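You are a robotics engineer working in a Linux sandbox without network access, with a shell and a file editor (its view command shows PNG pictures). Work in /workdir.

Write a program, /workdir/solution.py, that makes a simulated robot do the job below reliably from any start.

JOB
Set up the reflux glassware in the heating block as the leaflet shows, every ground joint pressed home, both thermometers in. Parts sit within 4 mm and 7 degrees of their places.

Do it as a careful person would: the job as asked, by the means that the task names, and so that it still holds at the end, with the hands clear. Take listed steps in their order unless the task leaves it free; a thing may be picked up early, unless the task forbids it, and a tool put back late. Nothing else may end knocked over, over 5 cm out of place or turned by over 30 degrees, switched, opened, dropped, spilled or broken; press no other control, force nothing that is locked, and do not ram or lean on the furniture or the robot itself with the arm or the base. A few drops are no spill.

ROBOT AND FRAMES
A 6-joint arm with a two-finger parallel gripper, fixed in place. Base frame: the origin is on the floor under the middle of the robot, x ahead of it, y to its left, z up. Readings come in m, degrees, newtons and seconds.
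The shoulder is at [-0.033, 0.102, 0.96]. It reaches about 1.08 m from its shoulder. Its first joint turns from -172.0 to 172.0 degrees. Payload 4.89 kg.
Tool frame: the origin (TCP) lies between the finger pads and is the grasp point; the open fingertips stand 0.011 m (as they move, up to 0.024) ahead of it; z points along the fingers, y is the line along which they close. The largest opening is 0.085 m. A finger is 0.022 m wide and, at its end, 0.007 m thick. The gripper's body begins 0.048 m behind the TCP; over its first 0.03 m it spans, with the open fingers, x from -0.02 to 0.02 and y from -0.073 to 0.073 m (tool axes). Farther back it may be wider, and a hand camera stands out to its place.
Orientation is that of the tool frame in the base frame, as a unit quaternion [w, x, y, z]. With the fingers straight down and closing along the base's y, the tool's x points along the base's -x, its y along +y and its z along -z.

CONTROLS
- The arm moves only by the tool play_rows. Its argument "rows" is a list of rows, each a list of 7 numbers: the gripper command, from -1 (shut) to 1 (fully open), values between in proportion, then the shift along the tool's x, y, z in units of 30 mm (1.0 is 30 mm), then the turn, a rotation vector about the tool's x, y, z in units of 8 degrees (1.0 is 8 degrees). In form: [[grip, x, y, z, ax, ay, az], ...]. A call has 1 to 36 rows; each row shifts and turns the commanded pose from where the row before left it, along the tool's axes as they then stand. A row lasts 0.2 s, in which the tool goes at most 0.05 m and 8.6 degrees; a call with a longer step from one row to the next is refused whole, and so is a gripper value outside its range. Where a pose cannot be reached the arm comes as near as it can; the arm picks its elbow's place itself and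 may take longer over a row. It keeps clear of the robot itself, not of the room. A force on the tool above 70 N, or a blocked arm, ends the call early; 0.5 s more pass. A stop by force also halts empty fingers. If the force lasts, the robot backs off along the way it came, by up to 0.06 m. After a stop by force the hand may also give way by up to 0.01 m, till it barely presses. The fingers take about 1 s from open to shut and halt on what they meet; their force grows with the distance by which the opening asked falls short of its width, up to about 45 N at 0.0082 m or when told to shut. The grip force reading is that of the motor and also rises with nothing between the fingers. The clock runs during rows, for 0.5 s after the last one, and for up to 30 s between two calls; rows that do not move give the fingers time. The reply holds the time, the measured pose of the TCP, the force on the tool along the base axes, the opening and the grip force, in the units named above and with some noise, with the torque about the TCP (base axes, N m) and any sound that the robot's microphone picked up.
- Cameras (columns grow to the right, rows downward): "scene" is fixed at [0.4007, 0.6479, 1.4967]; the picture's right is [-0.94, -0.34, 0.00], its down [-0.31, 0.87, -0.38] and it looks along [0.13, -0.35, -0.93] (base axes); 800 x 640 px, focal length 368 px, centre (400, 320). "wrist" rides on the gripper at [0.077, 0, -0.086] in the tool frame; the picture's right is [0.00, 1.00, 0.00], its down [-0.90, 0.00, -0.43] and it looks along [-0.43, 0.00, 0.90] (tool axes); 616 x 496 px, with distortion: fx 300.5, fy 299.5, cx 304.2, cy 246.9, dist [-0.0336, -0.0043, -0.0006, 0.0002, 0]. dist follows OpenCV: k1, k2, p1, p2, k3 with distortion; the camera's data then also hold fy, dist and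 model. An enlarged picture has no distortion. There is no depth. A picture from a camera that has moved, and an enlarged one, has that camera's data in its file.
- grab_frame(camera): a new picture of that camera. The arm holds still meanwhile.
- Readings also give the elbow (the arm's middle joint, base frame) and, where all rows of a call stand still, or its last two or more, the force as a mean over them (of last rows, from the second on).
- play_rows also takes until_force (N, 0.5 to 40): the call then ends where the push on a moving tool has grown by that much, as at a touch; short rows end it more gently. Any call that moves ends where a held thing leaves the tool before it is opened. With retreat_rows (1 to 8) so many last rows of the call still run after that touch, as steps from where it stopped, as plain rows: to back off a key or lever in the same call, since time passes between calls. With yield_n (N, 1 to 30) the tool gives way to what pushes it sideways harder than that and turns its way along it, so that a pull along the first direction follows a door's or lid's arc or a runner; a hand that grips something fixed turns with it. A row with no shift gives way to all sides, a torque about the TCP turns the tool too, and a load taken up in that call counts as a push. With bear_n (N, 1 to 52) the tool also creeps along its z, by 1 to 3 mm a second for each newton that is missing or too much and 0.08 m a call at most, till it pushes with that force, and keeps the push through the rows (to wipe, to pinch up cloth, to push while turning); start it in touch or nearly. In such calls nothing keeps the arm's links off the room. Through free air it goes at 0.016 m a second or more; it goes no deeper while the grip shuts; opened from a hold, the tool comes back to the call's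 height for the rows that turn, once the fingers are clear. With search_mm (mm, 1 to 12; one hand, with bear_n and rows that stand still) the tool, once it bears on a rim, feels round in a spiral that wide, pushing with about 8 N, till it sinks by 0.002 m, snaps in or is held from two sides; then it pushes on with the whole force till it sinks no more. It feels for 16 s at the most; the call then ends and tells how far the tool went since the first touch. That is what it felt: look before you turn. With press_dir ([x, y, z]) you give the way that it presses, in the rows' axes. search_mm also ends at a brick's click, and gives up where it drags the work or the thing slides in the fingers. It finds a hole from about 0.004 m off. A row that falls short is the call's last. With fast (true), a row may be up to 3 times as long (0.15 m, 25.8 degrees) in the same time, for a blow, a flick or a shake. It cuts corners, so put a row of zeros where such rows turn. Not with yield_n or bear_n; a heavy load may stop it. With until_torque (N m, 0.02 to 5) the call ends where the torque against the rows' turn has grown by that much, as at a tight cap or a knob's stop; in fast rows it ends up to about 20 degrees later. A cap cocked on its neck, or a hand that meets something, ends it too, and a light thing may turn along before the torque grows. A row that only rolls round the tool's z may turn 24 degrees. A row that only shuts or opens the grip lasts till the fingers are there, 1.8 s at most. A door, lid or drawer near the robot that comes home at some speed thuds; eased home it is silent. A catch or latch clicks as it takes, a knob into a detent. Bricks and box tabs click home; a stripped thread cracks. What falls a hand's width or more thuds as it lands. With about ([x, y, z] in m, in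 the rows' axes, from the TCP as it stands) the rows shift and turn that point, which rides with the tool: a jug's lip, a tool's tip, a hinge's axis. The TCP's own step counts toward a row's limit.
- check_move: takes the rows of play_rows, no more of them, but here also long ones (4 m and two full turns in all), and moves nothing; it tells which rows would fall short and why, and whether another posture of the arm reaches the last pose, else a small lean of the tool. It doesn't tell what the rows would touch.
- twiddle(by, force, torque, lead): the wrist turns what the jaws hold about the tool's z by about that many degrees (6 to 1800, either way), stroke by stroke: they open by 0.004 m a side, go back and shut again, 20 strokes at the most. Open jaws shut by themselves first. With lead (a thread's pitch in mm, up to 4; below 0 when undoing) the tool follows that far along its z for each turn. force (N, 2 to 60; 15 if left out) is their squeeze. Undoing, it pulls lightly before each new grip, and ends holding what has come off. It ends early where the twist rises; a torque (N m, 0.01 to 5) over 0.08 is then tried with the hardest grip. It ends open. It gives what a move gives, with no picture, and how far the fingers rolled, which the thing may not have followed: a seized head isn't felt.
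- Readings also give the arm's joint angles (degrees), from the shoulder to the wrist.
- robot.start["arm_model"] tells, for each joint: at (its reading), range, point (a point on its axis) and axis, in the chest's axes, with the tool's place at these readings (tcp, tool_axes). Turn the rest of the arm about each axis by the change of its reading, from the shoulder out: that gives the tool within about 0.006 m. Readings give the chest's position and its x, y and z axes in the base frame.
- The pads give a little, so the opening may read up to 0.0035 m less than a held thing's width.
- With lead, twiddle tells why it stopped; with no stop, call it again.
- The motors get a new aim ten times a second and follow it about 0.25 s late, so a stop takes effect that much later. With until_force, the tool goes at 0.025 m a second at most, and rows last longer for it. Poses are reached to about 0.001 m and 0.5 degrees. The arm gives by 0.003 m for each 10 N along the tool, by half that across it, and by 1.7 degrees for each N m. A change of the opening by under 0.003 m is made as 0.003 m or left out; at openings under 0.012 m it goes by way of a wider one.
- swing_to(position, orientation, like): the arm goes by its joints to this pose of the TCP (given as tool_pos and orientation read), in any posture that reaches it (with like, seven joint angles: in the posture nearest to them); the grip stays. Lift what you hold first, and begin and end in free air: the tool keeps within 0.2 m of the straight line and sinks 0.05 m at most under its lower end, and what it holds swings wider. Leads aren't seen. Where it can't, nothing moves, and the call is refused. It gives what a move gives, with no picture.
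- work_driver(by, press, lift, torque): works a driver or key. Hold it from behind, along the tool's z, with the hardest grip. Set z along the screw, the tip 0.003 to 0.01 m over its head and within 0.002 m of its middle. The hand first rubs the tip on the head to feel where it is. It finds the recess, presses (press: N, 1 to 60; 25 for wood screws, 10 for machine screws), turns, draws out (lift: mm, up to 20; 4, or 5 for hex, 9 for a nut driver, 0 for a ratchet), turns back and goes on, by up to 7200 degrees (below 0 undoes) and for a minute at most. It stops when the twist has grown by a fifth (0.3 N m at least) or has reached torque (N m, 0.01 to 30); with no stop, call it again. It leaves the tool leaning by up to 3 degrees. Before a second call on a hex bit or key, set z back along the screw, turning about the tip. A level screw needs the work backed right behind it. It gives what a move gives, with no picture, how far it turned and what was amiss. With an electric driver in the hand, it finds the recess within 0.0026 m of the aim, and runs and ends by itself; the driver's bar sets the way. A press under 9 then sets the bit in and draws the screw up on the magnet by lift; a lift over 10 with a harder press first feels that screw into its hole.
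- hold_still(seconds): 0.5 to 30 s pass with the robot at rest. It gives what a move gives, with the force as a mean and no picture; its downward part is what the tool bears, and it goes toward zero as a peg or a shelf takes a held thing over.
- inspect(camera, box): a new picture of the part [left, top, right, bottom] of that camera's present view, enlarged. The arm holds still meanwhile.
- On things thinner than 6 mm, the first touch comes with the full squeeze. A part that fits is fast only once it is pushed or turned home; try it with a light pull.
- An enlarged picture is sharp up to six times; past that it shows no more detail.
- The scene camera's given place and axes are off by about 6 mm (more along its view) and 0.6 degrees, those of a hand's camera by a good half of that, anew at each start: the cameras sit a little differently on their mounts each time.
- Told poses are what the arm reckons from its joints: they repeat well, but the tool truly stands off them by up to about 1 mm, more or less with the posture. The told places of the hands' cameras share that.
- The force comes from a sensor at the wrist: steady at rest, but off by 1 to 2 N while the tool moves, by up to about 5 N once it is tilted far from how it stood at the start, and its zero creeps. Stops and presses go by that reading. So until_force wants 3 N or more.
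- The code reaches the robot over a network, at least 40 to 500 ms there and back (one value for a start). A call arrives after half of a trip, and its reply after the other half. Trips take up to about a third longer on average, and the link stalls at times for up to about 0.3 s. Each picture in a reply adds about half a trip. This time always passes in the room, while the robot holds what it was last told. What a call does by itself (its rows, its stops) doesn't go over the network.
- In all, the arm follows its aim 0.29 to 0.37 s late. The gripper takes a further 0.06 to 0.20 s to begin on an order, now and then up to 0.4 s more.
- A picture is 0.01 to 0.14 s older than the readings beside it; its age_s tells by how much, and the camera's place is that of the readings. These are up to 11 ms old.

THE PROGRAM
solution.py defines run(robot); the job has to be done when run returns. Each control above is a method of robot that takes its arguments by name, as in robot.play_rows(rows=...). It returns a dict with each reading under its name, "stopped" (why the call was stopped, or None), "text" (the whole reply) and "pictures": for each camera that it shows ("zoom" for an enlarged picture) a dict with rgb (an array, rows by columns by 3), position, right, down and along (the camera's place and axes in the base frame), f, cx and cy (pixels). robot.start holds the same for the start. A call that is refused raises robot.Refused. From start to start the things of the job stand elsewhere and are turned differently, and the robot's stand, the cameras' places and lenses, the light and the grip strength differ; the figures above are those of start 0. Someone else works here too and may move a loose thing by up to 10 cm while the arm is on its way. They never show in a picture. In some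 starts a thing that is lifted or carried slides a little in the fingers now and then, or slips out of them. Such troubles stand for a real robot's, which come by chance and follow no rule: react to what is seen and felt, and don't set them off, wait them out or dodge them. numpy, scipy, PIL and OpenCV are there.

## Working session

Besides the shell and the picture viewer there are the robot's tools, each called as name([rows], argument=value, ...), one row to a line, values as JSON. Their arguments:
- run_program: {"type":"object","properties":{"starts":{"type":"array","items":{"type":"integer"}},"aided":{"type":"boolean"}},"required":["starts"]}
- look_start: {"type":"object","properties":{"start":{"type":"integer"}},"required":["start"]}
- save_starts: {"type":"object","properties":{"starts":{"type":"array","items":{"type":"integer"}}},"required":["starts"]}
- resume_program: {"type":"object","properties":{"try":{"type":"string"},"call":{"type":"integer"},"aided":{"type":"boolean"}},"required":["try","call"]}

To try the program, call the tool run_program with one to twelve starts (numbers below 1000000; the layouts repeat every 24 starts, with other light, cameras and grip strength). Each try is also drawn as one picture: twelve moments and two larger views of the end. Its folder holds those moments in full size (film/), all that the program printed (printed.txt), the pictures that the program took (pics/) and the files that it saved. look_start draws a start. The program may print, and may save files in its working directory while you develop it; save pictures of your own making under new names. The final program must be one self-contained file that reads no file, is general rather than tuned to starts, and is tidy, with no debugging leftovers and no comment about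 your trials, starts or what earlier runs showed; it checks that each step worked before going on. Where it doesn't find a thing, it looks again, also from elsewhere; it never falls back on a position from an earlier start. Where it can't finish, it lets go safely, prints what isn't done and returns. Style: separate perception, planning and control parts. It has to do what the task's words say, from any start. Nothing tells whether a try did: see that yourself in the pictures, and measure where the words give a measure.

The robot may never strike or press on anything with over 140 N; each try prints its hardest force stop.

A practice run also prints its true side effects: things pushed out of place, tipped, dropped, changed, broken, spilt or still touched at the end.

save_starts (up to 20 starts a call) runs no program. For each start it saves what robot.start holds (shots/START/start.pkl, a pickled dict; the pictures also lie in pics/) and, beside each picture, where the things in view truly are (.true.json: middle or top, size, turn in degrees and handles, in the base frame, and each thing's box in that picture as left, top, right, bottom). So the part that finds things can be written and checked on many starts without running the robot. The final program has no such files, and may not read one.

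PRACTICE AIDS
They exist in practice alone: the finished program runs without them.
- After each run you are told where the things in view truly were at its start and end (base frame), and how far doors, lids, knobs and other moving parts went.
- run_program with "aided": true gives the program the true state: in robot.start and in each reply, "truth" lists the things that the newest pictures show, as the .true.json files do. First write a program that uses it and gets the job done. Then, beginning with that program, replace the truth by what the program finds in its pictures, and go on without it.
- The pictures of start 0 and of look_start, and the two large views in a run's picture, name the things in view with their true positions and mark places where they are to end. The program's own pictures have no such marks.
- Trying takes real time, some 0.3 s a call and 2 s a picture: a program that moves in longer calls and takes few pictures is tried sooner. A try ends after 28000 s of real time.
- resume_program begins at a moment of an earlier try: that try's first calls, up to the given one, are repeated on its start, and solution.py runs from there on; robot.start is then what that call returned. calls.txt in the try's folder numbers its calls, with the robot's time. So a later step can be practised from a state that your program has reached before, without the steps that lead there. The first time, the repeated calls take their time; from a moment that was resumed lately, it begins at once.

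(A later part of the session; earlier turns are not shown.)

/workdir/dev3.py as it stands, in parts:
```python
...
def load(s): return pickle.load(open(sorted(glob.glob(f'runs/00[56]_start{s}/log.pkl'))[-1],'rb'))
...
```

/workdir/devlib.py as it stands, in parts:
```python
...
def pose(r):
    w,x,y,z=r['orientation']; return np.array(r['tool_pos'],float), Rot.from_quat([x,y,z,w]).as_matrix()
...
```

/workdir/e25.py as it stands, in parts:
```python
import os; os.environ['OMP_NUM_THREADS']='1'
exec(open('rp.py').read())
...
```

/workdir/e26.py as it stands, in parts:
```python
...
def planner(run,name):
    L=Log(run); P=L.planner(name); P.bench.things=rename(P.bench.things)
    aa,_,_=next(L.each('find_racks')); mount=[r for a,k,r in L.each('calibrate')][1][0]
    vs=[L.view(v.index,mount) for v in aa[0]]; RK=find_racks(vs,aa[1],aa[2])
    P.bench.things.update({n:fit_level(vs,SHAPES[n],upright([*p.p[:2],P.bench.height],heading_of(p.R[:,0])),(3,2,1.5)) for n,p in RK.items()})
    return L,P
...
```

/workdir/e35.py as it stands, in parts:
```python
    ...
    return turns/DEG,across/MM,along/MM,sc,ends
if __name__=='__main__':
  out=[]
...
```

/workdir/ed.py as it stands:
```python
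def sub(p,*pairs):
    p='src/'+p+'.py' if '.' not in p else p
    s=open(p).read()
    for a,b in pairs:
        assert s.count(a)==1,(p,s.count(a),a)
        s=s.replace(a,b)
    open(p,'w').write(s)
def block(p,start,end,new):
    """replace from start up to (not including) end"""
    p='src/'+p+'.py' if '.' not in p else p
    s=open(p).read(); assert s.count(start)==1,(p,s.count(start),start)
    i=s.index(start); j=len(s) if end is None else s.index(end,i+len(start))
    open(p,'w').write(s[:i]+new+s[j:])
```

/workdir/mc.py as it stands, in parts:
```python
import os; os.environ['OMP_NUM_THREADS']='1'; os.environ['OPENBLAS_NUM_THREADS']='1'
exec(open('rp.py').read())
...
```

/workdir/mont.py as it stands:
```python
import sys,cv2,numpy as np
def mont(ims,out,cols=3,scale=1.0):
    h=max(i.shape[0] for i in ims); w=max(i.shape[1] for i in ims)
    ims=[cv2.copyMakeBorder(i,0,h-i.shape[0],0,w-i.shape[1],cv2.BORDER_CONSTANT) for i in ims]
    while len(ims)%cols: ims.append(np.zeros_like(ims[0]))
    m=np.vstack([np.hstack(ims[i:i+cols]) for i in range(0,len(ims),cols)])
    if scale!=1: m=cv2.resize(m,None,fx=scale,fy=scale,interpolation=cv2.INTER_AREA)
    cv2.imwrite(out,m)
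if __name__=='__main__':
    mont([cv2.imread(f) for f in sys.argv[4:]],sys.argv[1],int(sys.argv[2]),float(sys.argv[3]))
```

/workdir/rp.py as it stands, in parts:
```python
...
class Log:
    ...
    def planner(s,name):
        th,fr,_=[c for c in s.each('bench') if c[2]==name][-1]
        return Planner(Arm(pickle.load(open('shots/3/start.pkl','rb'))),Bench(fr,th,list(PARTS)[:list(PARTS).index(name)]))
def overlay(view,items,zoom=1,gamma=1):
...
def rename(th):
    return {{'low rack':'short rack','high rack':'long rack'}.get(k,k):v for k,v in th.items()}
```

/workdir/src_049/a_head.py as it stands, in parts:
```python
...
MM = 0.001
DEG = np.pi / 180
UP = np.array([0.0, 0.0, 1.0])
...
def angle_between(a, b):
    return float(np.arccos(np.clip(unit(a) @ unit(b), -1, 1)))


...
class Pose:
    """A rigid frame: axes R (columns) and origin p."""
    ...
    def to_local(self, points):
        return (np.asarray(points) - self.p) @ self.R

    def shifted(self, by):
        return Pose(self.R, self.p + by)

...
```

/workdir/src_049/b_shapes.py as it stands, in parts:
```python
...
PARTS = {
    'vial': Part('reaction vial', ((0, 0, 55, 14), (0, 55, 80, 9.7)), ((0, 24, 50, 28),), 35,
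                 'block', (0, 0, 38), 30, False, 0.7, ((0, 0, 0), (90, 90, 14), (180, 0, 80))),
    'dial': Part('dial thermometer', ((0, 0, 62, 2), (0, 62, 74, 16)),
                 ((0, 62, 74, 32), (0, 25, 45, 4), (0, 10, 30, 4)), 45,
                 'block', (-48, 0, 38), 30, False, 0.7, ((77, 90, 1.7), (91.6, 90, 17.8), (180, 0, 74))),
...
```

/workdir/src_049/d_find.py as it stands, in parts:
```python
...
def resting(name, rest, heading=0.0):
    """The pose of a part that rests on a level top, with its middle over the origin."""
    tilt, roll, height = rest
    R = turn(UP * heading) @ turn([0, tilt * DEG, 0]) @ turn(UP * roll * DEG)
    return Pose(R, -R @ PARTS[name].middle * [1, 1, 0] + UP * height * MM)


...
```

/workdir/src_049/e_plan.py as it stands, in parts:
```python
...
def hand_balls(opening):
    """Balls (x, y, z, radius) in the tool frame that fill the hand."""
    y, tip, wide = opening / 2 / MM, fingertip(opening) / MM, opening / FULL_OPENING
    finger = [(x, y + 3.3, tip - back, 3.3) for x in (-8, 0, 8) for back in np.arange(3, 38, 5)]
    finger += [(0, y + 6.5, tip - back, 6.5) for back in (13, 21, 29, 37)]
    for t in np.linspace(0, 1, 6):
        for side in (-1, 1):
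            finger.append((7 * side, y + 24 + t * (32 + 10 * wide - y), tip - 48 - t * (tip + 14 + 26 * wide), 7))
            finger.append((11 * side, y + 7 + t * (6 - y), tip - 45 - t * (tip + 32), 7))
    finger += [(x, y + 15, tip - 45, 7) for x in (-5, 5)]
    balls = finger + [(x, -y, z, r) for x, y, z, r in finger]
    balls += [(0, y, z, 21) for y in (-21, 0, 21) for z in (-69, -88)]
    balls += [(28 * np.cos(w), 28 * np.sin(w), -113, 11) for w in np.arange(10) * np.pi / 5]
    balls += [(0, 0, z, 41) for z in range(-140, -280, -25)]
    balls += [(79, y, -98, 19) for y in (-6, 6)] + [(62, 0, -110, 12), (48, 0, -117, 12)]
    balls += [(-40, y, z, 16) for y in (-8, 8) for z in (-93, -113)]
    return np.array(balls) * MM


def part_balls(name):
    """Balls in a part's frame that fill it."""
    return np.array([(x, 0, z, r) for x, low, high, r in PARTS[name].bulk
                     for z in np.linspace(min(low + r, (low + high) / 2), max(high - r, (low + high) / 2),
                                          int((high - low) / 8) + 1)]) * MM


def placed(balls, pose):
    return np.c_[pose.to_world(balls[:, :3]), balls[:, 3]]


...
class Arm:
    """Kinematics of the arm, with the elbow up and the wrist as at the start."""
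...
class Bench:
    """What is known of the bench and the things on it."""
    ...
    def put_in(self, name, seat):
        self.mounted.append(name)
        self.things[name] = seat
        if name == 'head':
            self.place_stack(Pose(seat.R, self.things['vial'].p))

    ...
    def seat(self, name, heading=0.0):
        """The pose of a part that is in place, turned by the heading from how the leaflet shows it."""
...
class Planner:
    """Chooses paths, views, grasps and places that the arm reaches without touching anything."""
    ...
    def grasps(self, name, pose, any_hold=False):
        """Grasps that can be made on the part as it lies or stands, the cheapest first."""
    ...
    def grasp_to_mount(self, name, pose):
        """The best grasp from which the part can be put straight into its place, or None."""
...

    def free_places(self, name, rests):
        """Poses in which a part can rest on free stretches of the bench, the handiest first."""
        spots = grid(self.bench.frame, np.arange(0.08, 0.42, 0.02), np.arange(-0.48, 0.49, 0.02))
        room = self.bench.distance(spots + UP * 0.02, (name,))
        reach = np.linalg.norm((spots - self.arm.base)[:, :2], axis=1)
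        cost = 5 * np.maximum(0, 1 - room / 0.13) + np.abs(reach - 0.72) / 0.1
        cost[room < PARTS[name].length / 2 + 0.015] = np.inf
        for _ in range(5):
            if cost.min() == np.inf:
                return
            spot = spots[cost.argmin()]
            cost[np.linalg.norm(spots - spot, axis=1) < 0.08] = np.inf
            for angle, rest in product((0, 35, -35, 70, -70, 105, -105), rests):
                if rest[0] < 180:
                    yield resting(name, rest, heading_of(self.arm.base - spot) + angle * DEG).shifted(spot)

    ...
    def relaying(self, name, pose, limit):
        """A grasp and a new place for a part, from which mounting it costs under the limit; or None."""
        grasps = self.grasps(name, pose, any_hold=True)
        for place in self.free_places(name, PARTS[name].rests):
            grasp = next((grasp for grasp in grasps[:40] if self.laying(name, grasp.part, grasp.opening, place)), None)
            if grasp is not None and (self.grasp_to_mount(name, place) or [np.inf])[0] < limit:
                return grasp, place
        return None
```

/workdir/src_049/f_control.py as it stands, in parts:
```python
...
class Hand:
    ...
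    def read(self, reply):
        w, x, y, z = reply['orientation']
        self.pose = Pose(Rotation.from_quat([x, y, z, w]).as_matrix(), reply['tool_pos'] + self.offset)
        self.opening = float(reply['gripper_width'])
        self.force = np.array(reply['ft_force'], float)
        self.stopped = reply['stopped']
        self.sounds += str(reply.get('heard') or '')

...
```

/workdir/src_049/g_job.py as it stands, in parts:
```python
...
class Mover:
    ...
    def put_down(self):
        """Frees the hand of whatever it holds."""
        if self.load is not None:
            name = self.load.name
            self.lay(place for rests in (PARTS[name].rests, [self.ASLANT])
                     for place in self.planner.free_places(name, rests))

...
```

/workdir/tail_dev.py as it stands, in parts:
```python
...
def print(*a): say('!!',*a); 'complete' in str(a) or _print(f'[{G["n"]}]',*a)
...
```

```bash
cd /workdir; cat src/d_find.py
```

```text
def grid(frame, xs, ys):
    """Points of a level grid in that frame."""
    x, y = np.meshgrid(xs, ys, indexing='ij')
    return frame.to_world(np.c_[x.ravel(), y.ravel(), np.zeros(x.size)])


def patch_of_cells(point, height, radius, step):
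    span = np.arange(-radius, radius + step / 2, step)
    return grid(upright([*point[:2], height]), span, span)


def mosaic(views, points, plane):
    """plane(view) at the points, as the mean over the views that show them; 0 where none does."""
    total, count = np.zeros(len(points)), np.zeros(len(points))
    for view in views:
        pixels = view.project(points)
        inside = view.shows(pixels)
        if inside.any():
            column, row = np.rint(pixels[inside]).astype(int).T
            total[inside] += plane(view)[row, column]
            count += inside
    return total / np.maximum(count, 1)


def hulls(name, pose, margin):
    """Sets of points whose convex hulls cover a thing."""
    def box(low, high):
        return np.array(np.meshgrid(*np.c_[np.array(low) - margin, np.array(high) + margin])).reshape(3, -1).T
    if name == 'leaflet':
        width, depth, height = LEAFLET + 12 * MM
        sets = [np.r_[box((-width, -depth, 0), (width, depth, 0)), box((-width, 0, height), (width, 0, height))]]
    elif name in FURNITURE:
        sets = [box(np.array(low) * MM, np.array(high) * MM) for low, high in FURNITURE[name]]
    else:
        ring = np.array([level(w) for w in np.arange(12) * np.pi / 6])
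        sets = [np.r_[ring * (r + margin) + [x, 0, low - margin], ring * (r + margin) + [x, 0, high + margin]]
                for x, low, high, r in np.array(PARTS[name].bulk) * MM]
    return [pose.to_world(points) for points in sets]


def pass_over(views, things, margin=4 * MM):
    """Makes searches in these views pass over things that are known already."""
    known = [points for name, pose in things.items() for points in hulls(name, pose, margin)]
    for view in views:
        view.blind_to(known)


def best_first(found, count=None):
    return sorted(found, key=lambda entry: -entry[0])[:count]


def scan(views, shape, poses, cells, tolerance, step, signed=False, each=1):
    """Tries the poses, given at the origin, on every cell: (score, pose), best first.

    Each patch of cells gives its best poses that differ in their direction.
    """
    squares = np.floor((cells[:, :2] - cells[:, :2].min(0, initial=9)) / 0.09)
    _, patches = np.unique(squares, axis=0, return_inverse=True)
    axes = np.array([pose.axis for pose in poses])
    found = []
    for patch in range(patches.max(initial=-1) + 1):
        points = cells[patches.ravel() == patch]
        middle = points.mean(0)
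        near = [view for view in views if view.holds(view.project(middle), -0.09 * view.scale(middle))]
        scores = sweep(near, shape, [pose.shifted(middle) for pose in poses], points - middle, tolerance, step, signed)
        for _ in range(min(each, len(poses))):
            i, j = np.unravel_index(scores.argmax(), scores.shape)
            found.append((float(scores[i, j]), poses[i].shifted(points[j])))
            scores[axes @ axes[i] > np.cos(30 * DEG)] = -1
    return best_first(found)


def fit_level(views, shape, pose, reaches, pivot=None):
    """A fit that only slides and turns the thing on the bench."""
    return fit(views, shape, pose, [10 * MM, 10 * MM, 0, 0, 0, 10 * DEG], pivot=pivot, reaches=reaches)


def assign(options, apart):
    """One (score, pose) for each thing, so that no two claim the same place and the scores sum highest."""
    def merit(choice):
        middles = [pose.to_world(PARTS[name].middle if name in PARTS else np.zeros(3))[:2]
                   for name, (_, pose) in zip(options, choice)]
        clashes = sum(np.linalg.norm(a - b) < apart for a, b in combinations(middles, 2))
        return sum(score for score, _ in choice) - clashes
    return dict(zip(options, max(product(*options.values()), key=merit)))


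def calibrate(views, shape, pose):
    """Finds how the hand camera truly sits on its mount, from several views of one level thing.

    The first step goes by where each view on its own shows the thing.
    """
    freedom = np.r_[[20 * MM] * 3, 1e-7, 1e-7, 5 * DEG, 4 * MM, 4 * MM, 8 * MM, [0.4 * DEG] * 3]
    mount = views[0].told.inverse() @ views[0].camera
    moved = np.r_[np.zeros(6), mount.p, turn_vector(mount.R)]
    turned = [upright([0, 0, 0], heading_of(pose.R[:, 0]) + angle * DEG) for angle in range(-8, 9, 2)]
    cells = patch_of_cells(pose.p, pose.p[2], 0.036, 0.002)
    sightings = [scan([view], shape, turned, cells, 2 * MM, 4 * MM)[0][1] for view in views]
    for reach in np.repeat((6, 4, 2.5, 1.5, 1.0, 0.7, 0.6), 3):
        normal, pull = np.diag(1 / freedom ** 2), -moved / freedom ** 2
        for view, seen in zip(views, sightings):
            points, way, offset, weight = edge_equations(view, shape, seen, reach * MM, 3 * MM)
            offset = offset + (way * (points - pose.to_world(seen.to_local(points)))).sum(1)
            eye = view.camera
            rows = np.c_[way, np.cross(points - pose.p, way), -way @ eye.R, -np.cross(points - eye.p, way) @ eye.R]
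            normal += rows.T @ (rows * weight[:, None])
            pull += rows.T @ (offset * weight)
        step = np.linalg.solve(normal, pull)
        moved += step
        pose = pose.turned(step[3:6], pose.p).shifted(step[:3])
        mount, sightings = Pose(turn(moved[9:]), moved[6:9].copy()), [pose] * len(views)
        for view in views:
            view.camera = view.told @ mount
    return mount, max(pose, pose.turned(UP * np.pi, pose.p), key=lambda pose: support(views, shape, pose))


# ---- the bench and its furniture

def find_rim(views, frame, middle, outward, length):
    """How far from the middle the first long line lies that runs across the outward way: (score, distance)."""
    half = np.cross(UP, outward) * length / 2 / MM
    steps = np.arange(0.1, 0.72, 0.002)
    poses = [frame @ upright(middle + outward * step) for step in steps]
    scores = sweep(views, Shape().outline([half, -half]), poses, np.zeros((1, 3)), 1.5 * MM, 10 * MM)[:, 0]
    return scores.max(), steps[np.argmax(scores >= 0.8 * scores.max())]


def find_bench(views, frame, things):
    """Corrects the frame in the middle of the bench's front edge by the rims that are seen."""
    pass_over(views, things, 10 * MM)
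    score, front = find_rim(views, frame, [0.25, 0, 0], np.array([-1, 0, 0]), 0.9)
    ahead = 0.25 - front if score > 0.4 else 0.0
    score, side, sign = max((*find_rim(views, frame, [0.27, 0, 0], np.array([0, sign, 0]), 0.4), sign)
                            for sign in (1, -1))
    return frame @ upright([ahead, sign * (side - BENCH_WIDTH / 2) if score > 0.2 else 0.0, 0])


def centre_leaflet(views, pose):
    """Slides the leaflet along its foot till it covers the most of the edge that is seen there."""
    width, depth, _ = LEAFLET
    foot = Shape().outline([(-5, -depth / MM, 0), (5, -depth / MM, 0)])
    steps = np.arange(-36, 37) * 0.01
    edge = sweep(views, foot, [pose], steps[:, None] * pose.R[:, 0], 3 * MM, signed=True)[0]
    cover = np.convolve(edge - 0.3 * (edge != 0), np.abs(steps) < width + MM, 'same')
    return pose.shifted(pose.R[:, 0] * steps[cover > cover.max() - 0.2].mean())


def find_furniture(views, name, cells, count=1):
    """Likely poses of the block, a rack or the leaflet, best first: (score of its outline, pose)."""
    if name == 'leaflet':
        outline, headings = SHAPES[name], np.arange(-135, -44, 3) * DEG + BENCH_HEADING
    else:
        outline, headings = Shape().slab(*np.multiply(FURNITURE[name][0][1], (2, 2, 1))), np.arange(0, 180, 5) * DEG
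    poses, found = [upright([0, 0, 0], way) for way in headings], []
    for score, pose in scan(views, outline, poses, cells, 3 * MM, 12 * MM, signed=True):
        if len(found) < count and all(np.linalg.norm(pose.p - other.p) > 0.1 for _, other in found):
            pose = fit_level(views, outline, pose, (7, 5, 3, 2))
            found.append((score, centre_leaflet(views, pose) if name == 'leaflet' else fit_holes(views, name, pose)))
    return found


def fit_holes(views, name, pose):
    """The pose of the block or a rack, turned whichever way round its holes are seen best."""
    both = [fit_level(views, SHAPES[name], pose.turned(UP * way, pose.p), (3, 2, 1.5)) for way in (0, np.pi)]
    return max(both, key=lambda pose: support(views, SHAPES[name], pose))


def find_block_and_leaflet(views, frame):
    """The poses of those of the two that are seen."""
    things = {}
    for name, near, far, half in (('leaflet', 0.38, 0.72, 0.48), ('block', 0.03, 0.52, 0.56)):
        pass_over(views, things)
        cells = grid(frame, np.arange(near, far, 0.006), np.arange(-half, half, 0.006))
        score, pose = find_furniture(views, name, cells)[0]
        if score > 0.45:
            things[name] = pose
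    return things


def find_racks(views, cells, things):
    """The poses of the racks that are seen. They are told apart by their lengths and their holes."""
    pass_over(views, things)
    cells = cells[coloured(views, 'wood', cells + UP * 0.034)]
    racks = {rack: [(support(views, SHAPES[rack], pose), pose) for _, pose in find_furniture(views, rack, cells, 3)]
             for rack, _ in RACKS.values() if len(cells)}
    return {rack: pose for rack, (score, pose) in assign(racks, 0.08).items() if score > 0.5}


# ---- loose parts

def resting(name, rest, heading=0.0):
    """The pose of a part that rests on a level top, with its middle over the origin."""
    tilt, roll, height = rest
    R = turn(UP * heading) @ turn([0, tilt * DEG, 0]) @ turn(UP * roll * DEG)
    return Pose(R, -R @ PARTS[name].middle * [1, 1, 0] + UP * height * MM)


def clutter(views, points, window):
    """Above 0 near the points where the views show more edges than a bare top has, known things aside."""
    def density(view):
        sharp = (np.linalg.norm(view.grain(), axis=2) > 0.6) * view.heeded
        size = int(window * view.scale_at(points[0, 2])) | 1
        return cv2.blur(sharp, (size, size))
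    return mosaic(views, points, density) - 0.06


def unknown_spots(views, cells, things):
    """A few points, near which lies all that the views show on these cells besides the known things."""
    pass_over(views, things, 8 * MM)
    weights, points = clutter(views, cells + UP * 0.012, 24 * MM), []
    while weights.max() > 0 and len(points) < 14:
        spots, shares = cells[weights > 0], weights[weights > 0]
        near = max(cKDTree(spots).query_ball_point(spots, 0.05), key=lambda near: shares[near].sum())
        points.append(spots[near].mean(0))
        weights[np.linalg.norm(cells - points[-1], axis=1) < 0.065] = 0
    return points


def coloured(views, name, points):
    """Near which points the views show that colour."""
    grey = np.median([np.median(view.tint()[::8, ::8], (0, 1)) for view in views], 0)

    def near(view):
        size = int(20 * MM * view.scale_at(points[0, 2])) | 1
        strong = ((view.tint() - grey) @ COLOURS[name] > 1) * view.heeded
        return cv2.dilate(strong, np.ones((size, size), np.uint8))
    return mosaic(views, points, near) > 0


def racked(name, pose):
    return name in RACKS and pose.axis[2] > 0.98


def in_rack(name):
    """What can be seen of a part that stands in its rack."""
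    rack, height = RACKS[name]
    return Group([(name, IDENTITY)], floor=FURNITURE[rack][0][1][2] * MM - height)


def find_in_rack(views, name, rack):
    """Where a part stands in that rack: (how surely, pose). About 1 is a usual sighting."""
    holes = grid(rack, np.arange(-0.075, 0.076, 0.002), np.arange(-0.012, 0.013, 0.002))
    pass_over(views, {})
    shape = in_rack(name)
    pose = scan(views, shape, [upright(UP * RACKS[name][1])], holes, 1.5 * MM, 3 * MM)[0][1]
    pose = fit(views, shape, pose, [3 * MM, 3 * MM, 0, 1 * DEG, 1 * DEG, 0], reaches=(2.5, 1.8, 1.2))
    return support(views, shape, pose) / PARTS[name].clear, pose


def rated(views, name, pose):
    """(How surely the views show the part in that pose, the pose). About 1 is a usual sighting."""
    joint, *single = [float(sweep(some, SHAPES[name], [pose], np.zeros((1, 3)), 0, 1.5 * MM)[0, 0])
                      for some in [views] + [[view] for view in views]]
    return min(joint, max(single)) / PARTS[name].clear, pose


def find_lying(views, name, cells, things, by_colour):
    """Likely poses of a part that rests on the bench alone."""
    part, shape = PARTS[name], SHAPES[name]
    pass_over(views, things, 3 * MM)
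    found = []
    for rest in part.rests:
        middles = cells + resting(name, rest).to_world(part.middle)
        likely = clutter(views, middles, 24 * MM + part.middle[0]) > 0
        if by_colour and name in COLOURS:
            likely &= coloured(views, name, middles)
        headings = np.arange(0, 360, 5 if part.length < 0.1 else 3) * DEG if rest[0] % 180 else [0.0]
        poses = [resting(name, rest, way) for way in headings]
        found += scan(views, shape, poses, cells[likely], 1.2 * MM, 4 * MM, each=2)
    return [rated(views, name, fit_level(views, shape, pose, (2.5, 1.8, 1.2, 0.8), part.middle))
            for _, pose in best_first(found, 12)]


@lru_cache
def leaning(name, top):
    """Poses in which a part has an end on the bench and leans on a step of that height, which fills x < 0."""
    part, found = PARTS[name], []
    skin = np.array([level(w) * r + [x, 0, z] for x, low, high, r in np.array(part.bulk) * MM
                     for z in np.linspace(low, high, 25) for w in np.arange(24) * 15 * DEG])
    rolls = {roll for tilt, roll, _ in part.rests if tilt % 180}
    for roll, way, end in product(rolls, np.arange(-56, 57, 7) * DEG, (-1, 1)):
        poses = [resting(name, (90 + end * slope, roll, 0), way + np.pi * (end < 0)) for slope in range(5, 70)]
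        poses = [pose.shifted(-UP * pose.to_world(skin)[:, 2].min()) for pose in poses]
        needed = np.array([-x[z < top].min() for x, _, z in (pose.to_world(skin).T for pose in poses)])
        for distance in np.arange(needed.min(), needed[0], 3.5 * MM):
            found.append(poses[np.argmax(needed <= distance)].shifted([distance, 0, 0]))
    return found


def propped_places(name, prop, frame):
    """Ways for a part to lie on the block or a rack, or to lean on one of its sides: (poses, cells to put them on)."""
    x, y, top = np.array(FURNITURE[prop][0][1]) * MM
    yield ([resting(name, rest, way * DEG).shifted(UP * top) for rest in PARTS[name].rests if rest[0] % 180
            for way in range(0, 360, 7)], grid(frame, np.arange(-x, x, 0.003), np.arange(-y, y, 0.003)))
    for quarter, (out, half) in enumerate([(x, y), (y, x)] * 2):
        side = frame @ upright([0, 0, 0], quarter * 90 * DEG)
        yield ([Pose(side.R, np.zeros(3)) @ pose for pose in leaning(name, top)],
               grid(side, [out], np.arange(-half, half, 0.002)))


def find_propped(views, name, cells, things, by_colour):
    """Likely poses of a part that rests on the block or a rack."""
    part, shape = PARTS[name], SHAPES[name]
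    props = {other: pose for other, pose in things.items() if other in FURNITURE}
    pass_over(views, {other: pose for other, pose in things.items() if other not in props}, 3 * MM)
    likely = mosaic(views, cells + UP * 0.03, lambda view: view.heeded) > 0
    if by_colour and name in COLOURS:
        likely &= coloured(views, name, cells + UP * 0.03)
    region, found = cKDTree(cells[likely]), []
    for prop, frame in props.items():
        for poses, spots in propped_places(name, prop, frame):
            found += scan(views, shape, poses, spots[region.query(spots)[0] < part.length / 2], 1.4 * MM, 4 * MM)
    return [rated(views, name, fit(views, shape, pose, [3 * MM, 3 * MM, MM] + [3 * DEG] * 3, pivot=part.middle))
            for _, pose in best_first(found, 8)]


def find_on_bench(views, name, cells, things, by_colour=True):
    """Likely poses of a part whose middle is over one of the cells, best first: (how surely, pose).

    Propped poses count for less, since the furniture's own edges and holes lend them some support.
    """
    found = find_lying(views, name, cells, things, by_colour)
    if all(score < 0.7 for score, _ in found):
        found += [(score - 0.2 / PARTS[name].clear, pose)
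                  for score, pose in find_propped(views, name, cells, things, by_colour)]
    return best_first(found, 4)


def refine(views, name, pose, height):
    """The exact pose of a loose part, from close views: (how surely, pose)."""
    part, shape = PARTS[name], SHAPES[name]
    if racked(name, pose):
        shape = in_rack(name)
        pose = fit(views, shape, pose, [3 * MM, 3 * MM, 0.03 * MM, 1 * DEG, 1 * DEG, 0], pivot=part.grip)
    else:
        pose = fit(views, shape, pose, [3 * MM] * 3 + [3 * DEG] * 3, pivot=part.middle)
        middle = pose.to_world(part.middle)
        for rest in part.rests:
            flat = resting(name, rest, heading_of(pose.axis)).shifted([*middle[:2], height])
            askew = angle_between(flat.axis, pose.axis) + (name == 'head') * angle_between(flat.R[:, 0], pose.R[:, 0])
            if askew < 5 * DEG and abs(flat.to_world(part.middle)[2] - middle[2]) < 3 * MM:
                pose = fit(views, shape, flat, [3 * MM, 3 * MM, 0.03 * MM, 0, 0, 3 * DEG], pivot=part.middle,
                           reaches=(1.2, 0.8, 0.6, 0.5))
                break
    scores = np.array([support([view], shape, pose) for view in views]) / part.clear
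    return min(scores.mean(), 2 * scores.min()), pose


# ---- parts in the hand and in their places

def find_in_hand(views, name, tool, gripped, doubt, touch=None):
    """The pose in the tool frame of a part that may have slid between the pads since it was gripped.

    doubt: how likely it is that the part has slid other than along its axis.
    touch: the plane (normal, offset) of a mouth in the tool frame, when the part met its rim or its bottom.
    """
    part, shape = PARTS[name], SHAPES[name]

    def centred(pose):
        return fit(views, shape, pose, [0, 1 * MM, 0, 0.3 * DEG, 0, 0.3 * DEG], tool.R, part.grip, (1.5, 1, 0.7, 0.5))
    pose, step = centred(tool @ gripped), 0.7 * MM
    grip, hinge = pose.to_world(part.grip), tool.R[:, 1]
    turns = np.arange(-40, 41) * step / part.grip[2]
    turns = turns[np.abs(turns) < 16 * DEG]
    across, along = np.array(list(product(np.arange(-16, 17) * step, np.arange(-42, 15) * step))).T
    slides = across[:, None] * np.cross(hinge, pose.axis) + along[:, None] * pose.axis
    poses = [pose.turned(hinge * angle, grip) for angle in turns]
    seen = sum(view.shows(view.contour(shape, pose, 2 * MM)[1]).sum() for view in views)
    scores = sweep(views, shape, poses, slides, 0.35 * MM, 2 * MM, fewest=seen) / part.clear
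    aside, down = (across / MM) ** 2 + (turns[:, None] / DEG) ** 2, (along / MM) ** 2
    odds = np.exp(-aside / 0.6) * (np.exp(-down / 0.6) + 0.1 / (1 + down / 25)) + doubt / (1 + (aside + down) / 25) ** 2
    odds *= np.exp((scores - scores.max()) / 0.04)
    ends = tool.to_local(np.array([option.p for option in poses])[:, None] + slides)
    if touch is not None:
        sunk = (touch[1] - ends @ touch[0]) / MM
        odds *= np.exp(-(sunk / 1.1) ** 2) + 0.1 * np.exp(-((sunk - part.depth) / 2) ** 2) + 1e-4
    best = np.unravel_index(odds.argmax(), odds.shape)
    near = odds * (np.linalg.norm(ends - ends[best], axis=2) < 1.5 * MM)
    near /= near.sum()
    return tool.inverse() @ centred(pose.turned(hinge * (near.sum(1) @ turns), grip).shifted(near.sum(0) @ slides))


def stack_of(names):
    """The poses of these mounted parts in the frame of the vial, whose x points to the side neck."""
    poses = {'vial': IDENTITY}
    for name in names:
        part = PARTS[name]
        if part.carrier in poses:
            poses[name] = poses[part.carrier] @ upright((np.array(part.mouth) - UP * part.depth) * MM)
    return poses


def stack_shape(names):
    return Group(stack_of(names).items(), floor=PARTS['vial'].depth * MM)


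def find_stack(views, names, vial, leaning):
    """The pose of the vial, which can turn in the block with all that it carries, and lean by about that angle."""
    shape, pivot = stack_shape(names), np.array([0, 0, 15 * MM])
    about = vial.to_world(pivot)
    pass_over(views, {})
    span = np.linspace(-1.5, 1.5, 7) * leaning
    searches = [[(x, y, 0) for x in span for y in span]]
    if 'head' in names:
        searches = 2 * ([[UP * angle for angle in np.arange(-30, 31, 2) * DEG]] + searches)
    for turns in searches:
        options = [vial.turned(vector, about) for vector in turns]
        vial = options[int(sweep(views, shape, options, np.zeros((1, 3)), 1.2 * MM, 3 * MM).argmax())]
    return fit(views, shape, vial, [0.3 * MM, 0.3 * MM, 0.1 * MM, leaning, leaning, 3 * DEG * ('head' in names)],
               pivot=pivot, reaches=(1.8, 1.2, 0.8, 0.6, 0.5))


def find_in_seat(views, name, seat):
    """A part that should be in this seat: (how surely, how far it stands proud)."""
    part = PARTS[name]
    shape = Group([(name, IDENTITY)], floor=part.depth * MM)
    pass_over(views, {})
    rises = np.arange(-2 * MM, min(part.depth * MM, 0.03), 0.7 * MM)
    sides = np.arange(-3, 3.1, 1) * MM if name in ('dial', 'stem') else np.array([-0.7, 0, 0.7]) * MM
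    shifts = np.array([(x, y, z) for x in sides for y in sides for z in rises])
    scores = sweep(views, shape, [seat], shifts, 0.5 * MM, 1.5 * MM)[0] - 0.03 * (np.abs(shifts[:, 2]) > 1.5 * MM)
    pose = fit(views, shape, seat.shifted(shifts[scores.argmax()]), [1 * MM] * 3 + [1 * DEG] * 3,
               pivot=np.array([0, 0, (part.depth * MM + part.length) / 2]), reaches=(1.2, 0.8, 0.6, 0.5))
    return support(views, shape, pose) / part.clear, float((pose.p - seat.p) @ seat.axis)
```

```bash
cd /workdir; cat > ch10.py <<'EOF'
from ed import *
sub('e_plan',
("""    balls += [(0, y, z, 21) for y in (-21, 0, 21) for z in (-69, -88)]
""","""    balls += [(0, y, z, 21) for y in (-21, 0, 21) for z in (-69, -88)]
    balls += [(x, y, -52, 9) for x in (-17, 17) for y in (-10, 0, 10)]
"""),
("""    def free_places(self, name, rests):
        \"\"\"Poses in which a part can rest on free stretches of the bench, the handiest first.\"\"\"
""","""    def free_places(self, name, rests, near):
        \"\"\"Poses in which a part can rest on free stretches of the bench, the handiest and nearest first.\"\"\"
"""),
("""        cost = 5 * np.maximum(0, 1 - room / 0.13) + np.abs(reach - 0.72) / 0.1
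""","""        cost = 5 * np.maximum(0, 1 - room / 0.13) + np.abs(reach - 0.72) / 0.1
        cost += np.linalg.norm((spots - near)[:, :2], axis=1) / 0.25
"""),
("""        for place in self.free_places(name, PARTS[name].rests):
            grasp = next((grasp for grasp in grasps[:40] if""","""        for place in self.free_places(name, PARTS[name].rests, pose.p):
            grasp = next((grasp for grasp in grasps if"""),
)
sub('g_job',("""self.planner.free_places(name, rests))""","""self.planner.free_places(name, rests, self.hand.pose.p))"""))
EOF
python ch10.py; python - <<'EOF'
import pickle
L=pickle.load(open('layouts2.pkl','rb')); print(type(L),len(L)); 
k=list(L)[0] if isinstance(L,dict) else 0
print(k, L[k] if not isinstance(L[k],tuple) else [type(x) for x in L[k]], list(L[k][0]))
EOF
cat e29.py
```

```text
<class 'dict'> 12
2 [<class 'dict'>, <class 'tuple'>] ['leaflet', 'block', 'low rack', 'high rack', 'condenser', 'stem', 'vial', 'dial', 'head', 'adapter', 'tube']
exec(open('rp.py').read())
import os
seen=set()
for d in sorted(glob.glob('runs/0[234]*'),reverse=True):
    lay=int(d.split('start')[1])%24
    if lay in seen or not os.path.exists(d+'/log.pkl'): continue
    try:
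        L=Log(d); P=L.planner('dial'); P.bench.things=rename(P.bench.things)
        pose=[r for a,k,r in L.each('refine') if a[1]=='dial'][0][1]
    except Exception as e: print(d,'skip',repr(e)[:50]); continue
    seen.add(lay); P.bench.things['dial']=pose; t=time.time()
    r=P.grasp_to_mount('dial',pose)
    f=lambda r:None if r is None else f'cost {r[0]:.1f} ax {r[1].part.axis}'
    cost=np.inf if r is None else r[0]
    rel=P.relaying('dial',pose,min(cost-2,6)) if cost>4.5 else '-'
    print(lay,f'tilt {angle_between(pose.axis,UP)/DEG:.0f}',f(r),'relay',rel if rel in('-',None) else f'{rel[0].cost:.1f} w {rel[0].width/MM:.0f} -> '+f(P.grasp_to_mount('dial',rel[1])),f'{time.time()-t:.0f}s',flush=True)
```

```bash
cd /workdir; cat > mkbench.py <<'EOF'
exec(open('rp.py').read())
import os
out={}
for d in sorted(glob.glob('runs/0[2345]*'),reverse=True):
    lay=int(d.split('start')[1].split('_')[0])%24
    if lay in out or not os.path.exists(d+'/log.pkl'): continue
    try:
        L=Log(d); P=L.planner('vial'); th=rename(P.bench.things)
    except Exception as e: print(d,'skip',repr(e)[:50]); continue
    if len(th)==11: out[lay]=({k:(v.R,v.p) for k,v in th.items()},(P.bench.frame.R,P.bench.frame.p)); print(lay,d)
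pickle.dump(out,open('benches.pkl','wb'))
EOF
python mkbench.py
cat > mc2.py <<'EOF'
import os; os.environ['OMP_NUM_THREADS']='1'; os.environ['OPENBLAS_NUM_THREADS']='1'
exec(open('rp.py').read())
BEN=pickle.load(open('benches.pkl','rb'))
arm=Arm(pickle.load(open('shots/3/start.pkl','rb')))
CASES=[(n,r) for n,p in PARTS.items() for r in p.rests]
def case(seed):
    r=np.random.default_rng(seed); U=r.uniform
    name,rest=CASES[seed%len(CASES)]
    th,fr=BEN[int(r.choice(list(BEN)))]; B=Bench(Pose(*fr),{k:Pose(*v) for k,v in th.items()})
    for other in PARTS:
        if other==name: break
        del B.things[other]; B.put_in(other,B.seat(other))
    a=B.things.pop(name).p; b=B.things['block'].p
    while True:
        t=U(0,1); p=a+t*(b-a)+r.normal(0,0.06,3); p[2]=B.height
        v=B.frame.to_local(p)
        pose=resting(name,rest,U(0,6.28)).shifted(p)
        if v[0]>0.03 and abs(v[1])<0.57 and B.gap(placed(part_balls(name),pose))>0.001: break
    B.things[name]=pose
    return name,rest,Planner(arm,B)
def trial(seed):
    name,rest,P=case(seed); B=P.bench; pose=B.things[name]; t=time.time()
    gap=B.gap(placed(part_balls(name),pose),(name,))/MM
    cost,grasp=P.grasp_to_mount(name,pose) or (np.inf,None)
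    det=P.relaying(name,pose,min(cost-2,6)) if cost>4.5 else None
    s=f'{seed} {name} {rest[0]} gap {gap:.0f} reach {np.linalg.norm((pose.p-arm.base)[:2]):.2f} cost {cost:.1f} '
    if det: s+=f'relay w {det[0].width/MM:.0f} c {det[0].cost:.1f} far {np.linalg.norm(det[1].p-pose.p):.2f} tilt {angle_between(det[1].axis,UP)/DEG:.0f}'
    elif grasp is None: s+=f'FAIL grasps {len(P.grasps(name,pose,True))}'
    return s+f' {time.time()-t:.0f}s'
if __name__=='__main__':
    for seed in range(int(sys.argv[1]),int(sys.argv[2])): print(trial(seed),flush=True)
EOF
(timeout 500 python mc2.py 0 70 > mc0.txt &  timeout 500 python mc2.py 70 140 > mc1.txt; wait); cat mc0.txt mc1.txt | sort -k2,3 -s | awk '/relay|FAIL/' 
```

```text
17 runs/051_start257
16 runs/051_start256
15 runs/051_start255
14 runs/051_start254
13 runs/051_start253
12 runs/051_start252
11 runs/050_start251
10 runs/050_start250
9 runs/050_start249
8 runs/050_start248
7 runs/050_start247
6 runs/050_start246
5 runs/049_start245
4 runs/049_start244
3 runs/049_start243
2 runs/049_start242
1 runs/049_start241
0 runs/049_start240
22 runs/048_start238
20 runs/043_start236
9 adapter 180 gap 18 reach 0.83 cost inf FAIL grasps 68 16s
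23 adapter 180 gap 25 reach 0.58 cost inf FAIL grasps 199 25s
37 adapter 180 gap 18 reach 0.68 cost inf FAIL grasps 190 26s
51 adapter 180 gap 71 reach 0.88 cost inf FAIL grasps 179 19s
65 adapter 180 gap 45 reach 0.77 cost inf FAIL grasps 240 26s
79 adapter 180 gap 71 reach 0.73 cost inf FAIL grasps 245 26s
93 adapter 180 gap 17 reach 0.98 cost inf FAIL grasps 23 4s
107 adapter 180 gap 34 reach 0.84 cost inf FAIL grasps 187 24s
121 adapter 180 gap 42 reach 0.63 cost inf FAIL grasps 230 25s
135 adapter 180 gap 47 reach 0.72 cost inf FAIL grasps 231 26s
8 adapter 90 gap 3 reach 0.58 cost 7.9 relay w 22 c 5.0 far 0.23 tilt 90 4s
64 adapter 90 gap 2 reach 0.77 cost inf relay w 40 c 2.7 far 0.24 tilt 90 4s
78 adapter 90 gap 14 reach 0.60 cost inf relay w 40 c 3.3 far 0.21 tilt 90 5s
92 adapter 90 gap 11 reach 0.86 cost inf relay w 22 c 0.1 far 0.40 tilt 90 5s
106 adapter 90 gap 14 reach 0.79 cost inf relay w 14 c 2.5 far 0.28 tilt 90 5s
12 condenser 180 gap 30 reach 0.68 cost inf FAIL grasps 31 10s
26 condenser 180 gap 52 reach 0.75 cost inf FAIL grasps 25 9s
40 condenser 180 gap 38 reach 0.71 cost inf FAIL grasps 27 10s
54 condenser 180 gap 55 reach 0.84 cost inf FAIL grasps 17 8s
68 condenser 180 gap 6 reach 0.79 cost inf FAIL grasps 2 9s
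82 condenser 180 gap 40 reach 0.78 cost inf FAIL grasps 14 10s
96 condenser 180 gap 2 reach 0.64 cost inf FAIL grasps 7 10s
110 condenser 180 gap 47 reach 0.78 cost inf FAIL grasps 21 12s
124 condenser 180 gap 23 reach 0.57 cost inf FAIL grasps 26 11s
138 condenser 180 gap 15 reach 0.62 cost inf FAIL grasps 21 10s
11 condenser 90 gap 4 reach 0.81 cost inf FAIL grasps 0 1s
95 condenser 90 gap 15 reach 0.84 cost inf FAIL grasps 0 5s
123 condenser 90 gap 4 reach 0.90 cost inf FAIL grasps 0 2s
137 condenser 90 gap 1 reach 0.61 cost inf FAIL grasps 0 4s
5 dial 180 gap 16 reach 0.89 cost inf relay w 4 c 9.2 far 0.25 tilt 92 9s
19 dial 180 gap 17 reach 0.83 cost inf relay w 4 c 9.4 far 0.12 tilt 92 16s
33 dial 180 gap 19 reach 0.64 cost inf relay w 4 c 4.4 far 0.10 tilt 92 17s
47 dial 180 gap 33 reach 0.61 cost inf relay w 4 c 4.4 far 0.25 tilt 92 15s
61 dial 180 gap 11 reach 0.72 cost inf relay w 4 c 6.9 far 0.35 tilt 92 14s
75 dial 180 gap 3 reach 0.93 cost inf relay w 4 c 4.9 far 0.34 tilt 92 8s
89 dial 180 gap 18 reach 0.68 cost inf relay w 4 c 4.4 far 0.11 tilt 92 12s
103 dial 180 gap 38 reach 0.90 cost inf relay w 4 c 6.7 far 0.79 tilt 92 33s
117 dial 180 gap 42 reach 0.67 cost inf relay w 4 c 6.5 far 0.13 tilt 92 11s
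131 dial 180 gap 88 reach 0.66 cost inf relay w 4 c 8.0 far 0.13 tilt 92 14s
31 dial 77 gap 48 reach 0.71 cost 7.6 relay w 32 c 0.0 far 0.07 tilt 77 4s
59 dial 77 gap 54 reach 0.83 cost 8.6 relay w 32 c 0.0 far 0.14 tilt 77 7s
115 dial 77 gap 14 reach 0.65 cost inf relay w 4 c 2.5 far 0.27 tilt 77 7s
46 dial 91.6 gap 1 reach 0.71 cost 12.5 relay w 32 c 1.7 far 0.17 tilt 77 9s
102 dial 91.6 gap 4 reach 0.83 cost inf relay w 4 c 2.5 far 0.32 tilt 92 5s
35 head 90 gap 32 reach 0.87 cost 11.2 relay w 19 c 0.2 far 0.39 tilt 90 6s
62 head 90 gap 10 reach 0.69 cost 4.9 relay w 19 c 0.4 far 0.35 tilt 90 8s
76 head 90 gap 87 reach 0.85 cost 9.8 relay w 19 c 0.2 far 0.46 tilt 90 6s
77 head 90 gap 6 reach 0.82 cost inf relay w 19 c 2.7 far 0.26 tilt 90 5s
119 head 90 gap 2 reach 0.69 cost inf relay w 19 c 2.8 far 0.41 tilt 90 5s
24 stem 88.3 gap 13 reach 0.79 cost 7.4 relay w 14 c 2.0 far 0.18 tilt 88 1s
52 stem 88.3 gap 23 reach 0.77 cost 4.8 relay w 14 c 0.3 far 0.05 tilt 88 2s
55 tube 90 gap 18 reach 0.94 cost 4.7 relay w 21 c 1.6 far 0.24 tilt 90 7s
2 vial 180 gap 97 reach 0.64 cost inf FAIL grasps 160 24s
16 vial 180 gap 39 reach 0.94 cost inf FAIL grasps 55 8s
30 vial 180 gap 28 reach 0.70 cost inf FAIL grasps 154 24s
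44 vial 180 gap 98 reach 0.76 cost inf FAIL grasps 143 22s
58 vial 180 gap 48 reach 0.70 cost inf FAIL grasps 155 26s
72 vial 180 gap 16 reach 0.77 cost inf FAIL grasps 106 19s
86 vial 180 gap 53 reach 0.73 cost inf FAIL grasps 146 20s
100 vial 180 gap 14 reach 0.76 cost inf FAIL grasps 55 14s
114 vial 180 gap 15 reach 0.69 cost inf FAIL grasps 136 23s
128 vial 180 gap 24 reach 0.61 cost inf FAIL grasps 161 25s
29 vial 90 gap 11 reach 0.56 cost 5.0 relay w 28 c 4.5 far 0.14 tilt 0 12s
127 vial 90 gap 5 reach 0.77 cost 6.1 relay w 28 c 1.8 far 0.34 tilt 0 10s
```

```bash
cd /workdir; grep -l "slipped" runs/*/printed.txt | while read f; do echo "$(dirname $f | cut -d/ -f2): $(grep -c slipped $f) $(grep slipped $f | sed 's/.*Setback with the //; s/:.*//' | tr '\n' ',') $(grep -c 'END mounted 7' $f)"; done; ls runs | wc -l; cat faults.py; cat plan.py; cat force.py
```

```text
022_start10: 1 [263] drying tube, 0
022_start7: 1 [124] two-necked head, 1
029_start51: 2 dial thermometer,air condenser, 1
029_start52: 3 two-necked head,two-necked head,stem thermometer, 1
029_start54: 3 reaction vial,stem thermometer,air condenser, 1
029_start74: 3 reaction vial,thermometer adapter,drying tube, 1
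030_start51: 2 dial thermometer,thermometer adapter, 1
033_start98: 1 thermometer adapter, 1
043_start220: 1 two-necked head, 1
049_start244: 3 two-necked head,thermometer adapter,thermometer adapter, 1
051_start255: 1 dial thermometer, 0
136

# ---------------- fault injection (development only)
FAULTS=set()
def drop(m,when):
    if m.load is not None and (m.load.name,when) in FAULTS:
        FAULTS.discard((m.load.name,when)); print('FAULT',m.load.name,when)
        m.hand.open_to(m.load.width+0.012); m.hand.still(3); m.hand.open_to(0); m.check_load()
_lift=Mover.lift
def lift(s,name,grasp): _lift(s,name,grasp); drop(s,'lift')
Mover.lift=lift
_rc=Scout.regard_carrier
def rc(s,name,touched): drop(s.mover,'hover'); return _rc(s,name,touched)
Scout.regard_carrier=rc
_go=Mover.go
def go(s,goal):
    if s.load is not None and (s.load.name,'carry') in FAULTS:
        path=s.planner.route(s.hand.aim,goal,s.balls(2*MM))
        k=next(i for i,p in enumerate(path) if np.linalg.norm((p.p-goal.p)[:2])<0.5*np.linalg.norm((path[0].p-goal.p)[:2]))
        s.move(path[:k+1]); drop(s,'carry')
    return _go(s,goal)
Mover.go=go
_m2=Job.mount
def mount2(s,name):
    if (name,'block') in FAULTS:
        FAULTS.discard((name,'block')); print('FAULT block belief')
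        b=s.bench.things['block']; s.bench.place_block(b.turned(UP*0.3,b.p).shifted([0.04,-0.045,0]))
    return _m2(s,name)
Job.mount=mount2
_run2=run
def run(robot):
    b=next(t['centre'] for t in robot.start['truth'] if t['name']=='heating block')
    key=min(PLAN,key=lambda k:np.hypot(k[0]-b[0],k[1]-b[1]))
    FAULTS.update(PLAN[key]); _run2(robot)
PLAN={(0.751,0.187):[('vial','hover'),('adapter','hover'),('tube','hover')],
(0.467,0.508):[('dial','hover'),('condenser','hover'),('head','block')],
(0.62,0.619):[('head','hover'),('stem','lift')],
(0.639,0.394):[('vial','carry'),('stem','hover'),('condenser','lift')]}

# ---------------- forced fallback grips (development only)
FORCE={}
_gm=Planner.grasp_to_mount; _gr=Planner.grasps; _rl=Planner.relaying
def gm(s,name,pose):
    if name in FORCE and s.bench.things.get(name) is pose: return None
    return _gm(s,name,pose)
def gr(s,name,pose,any_hold=False):
    g=_gr(s,name,pose,any_hold)
    if any_hold and name in FORCE:
        w=FORCE.pop(name); g=[x for x in g if abs(x.width/MM-w)<0.6] or g
        if name=='dial' and w==4: g=[x for x in g if abs(x.part.inverse().p[2])<0.028] or g
        print('FORCED',name,g[0].width/MM)
    return g
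Planner.grasp_to_mount=gm; Planner.grasps=gr
_run2=run
def run(robot):
    b=next(t['centre'] for t in robot.start['truth'] if t['name']=='heating block')
    FORCE.update(PLAN[min(PLAN,key=lambda k:np.hypot(k[0]-b[0],k[1]-b[1]))]); _run2(robot)
PLAN={(0.51,0.455):{'dial':74,'head':76.5,'adapter':40,'tube':78.5},(0.564,0.602):{'dial':4,'adapter':14,'tube':14},(0.467,0.508):{'dial':4,'adapter':14,'tube':78.5}}
```

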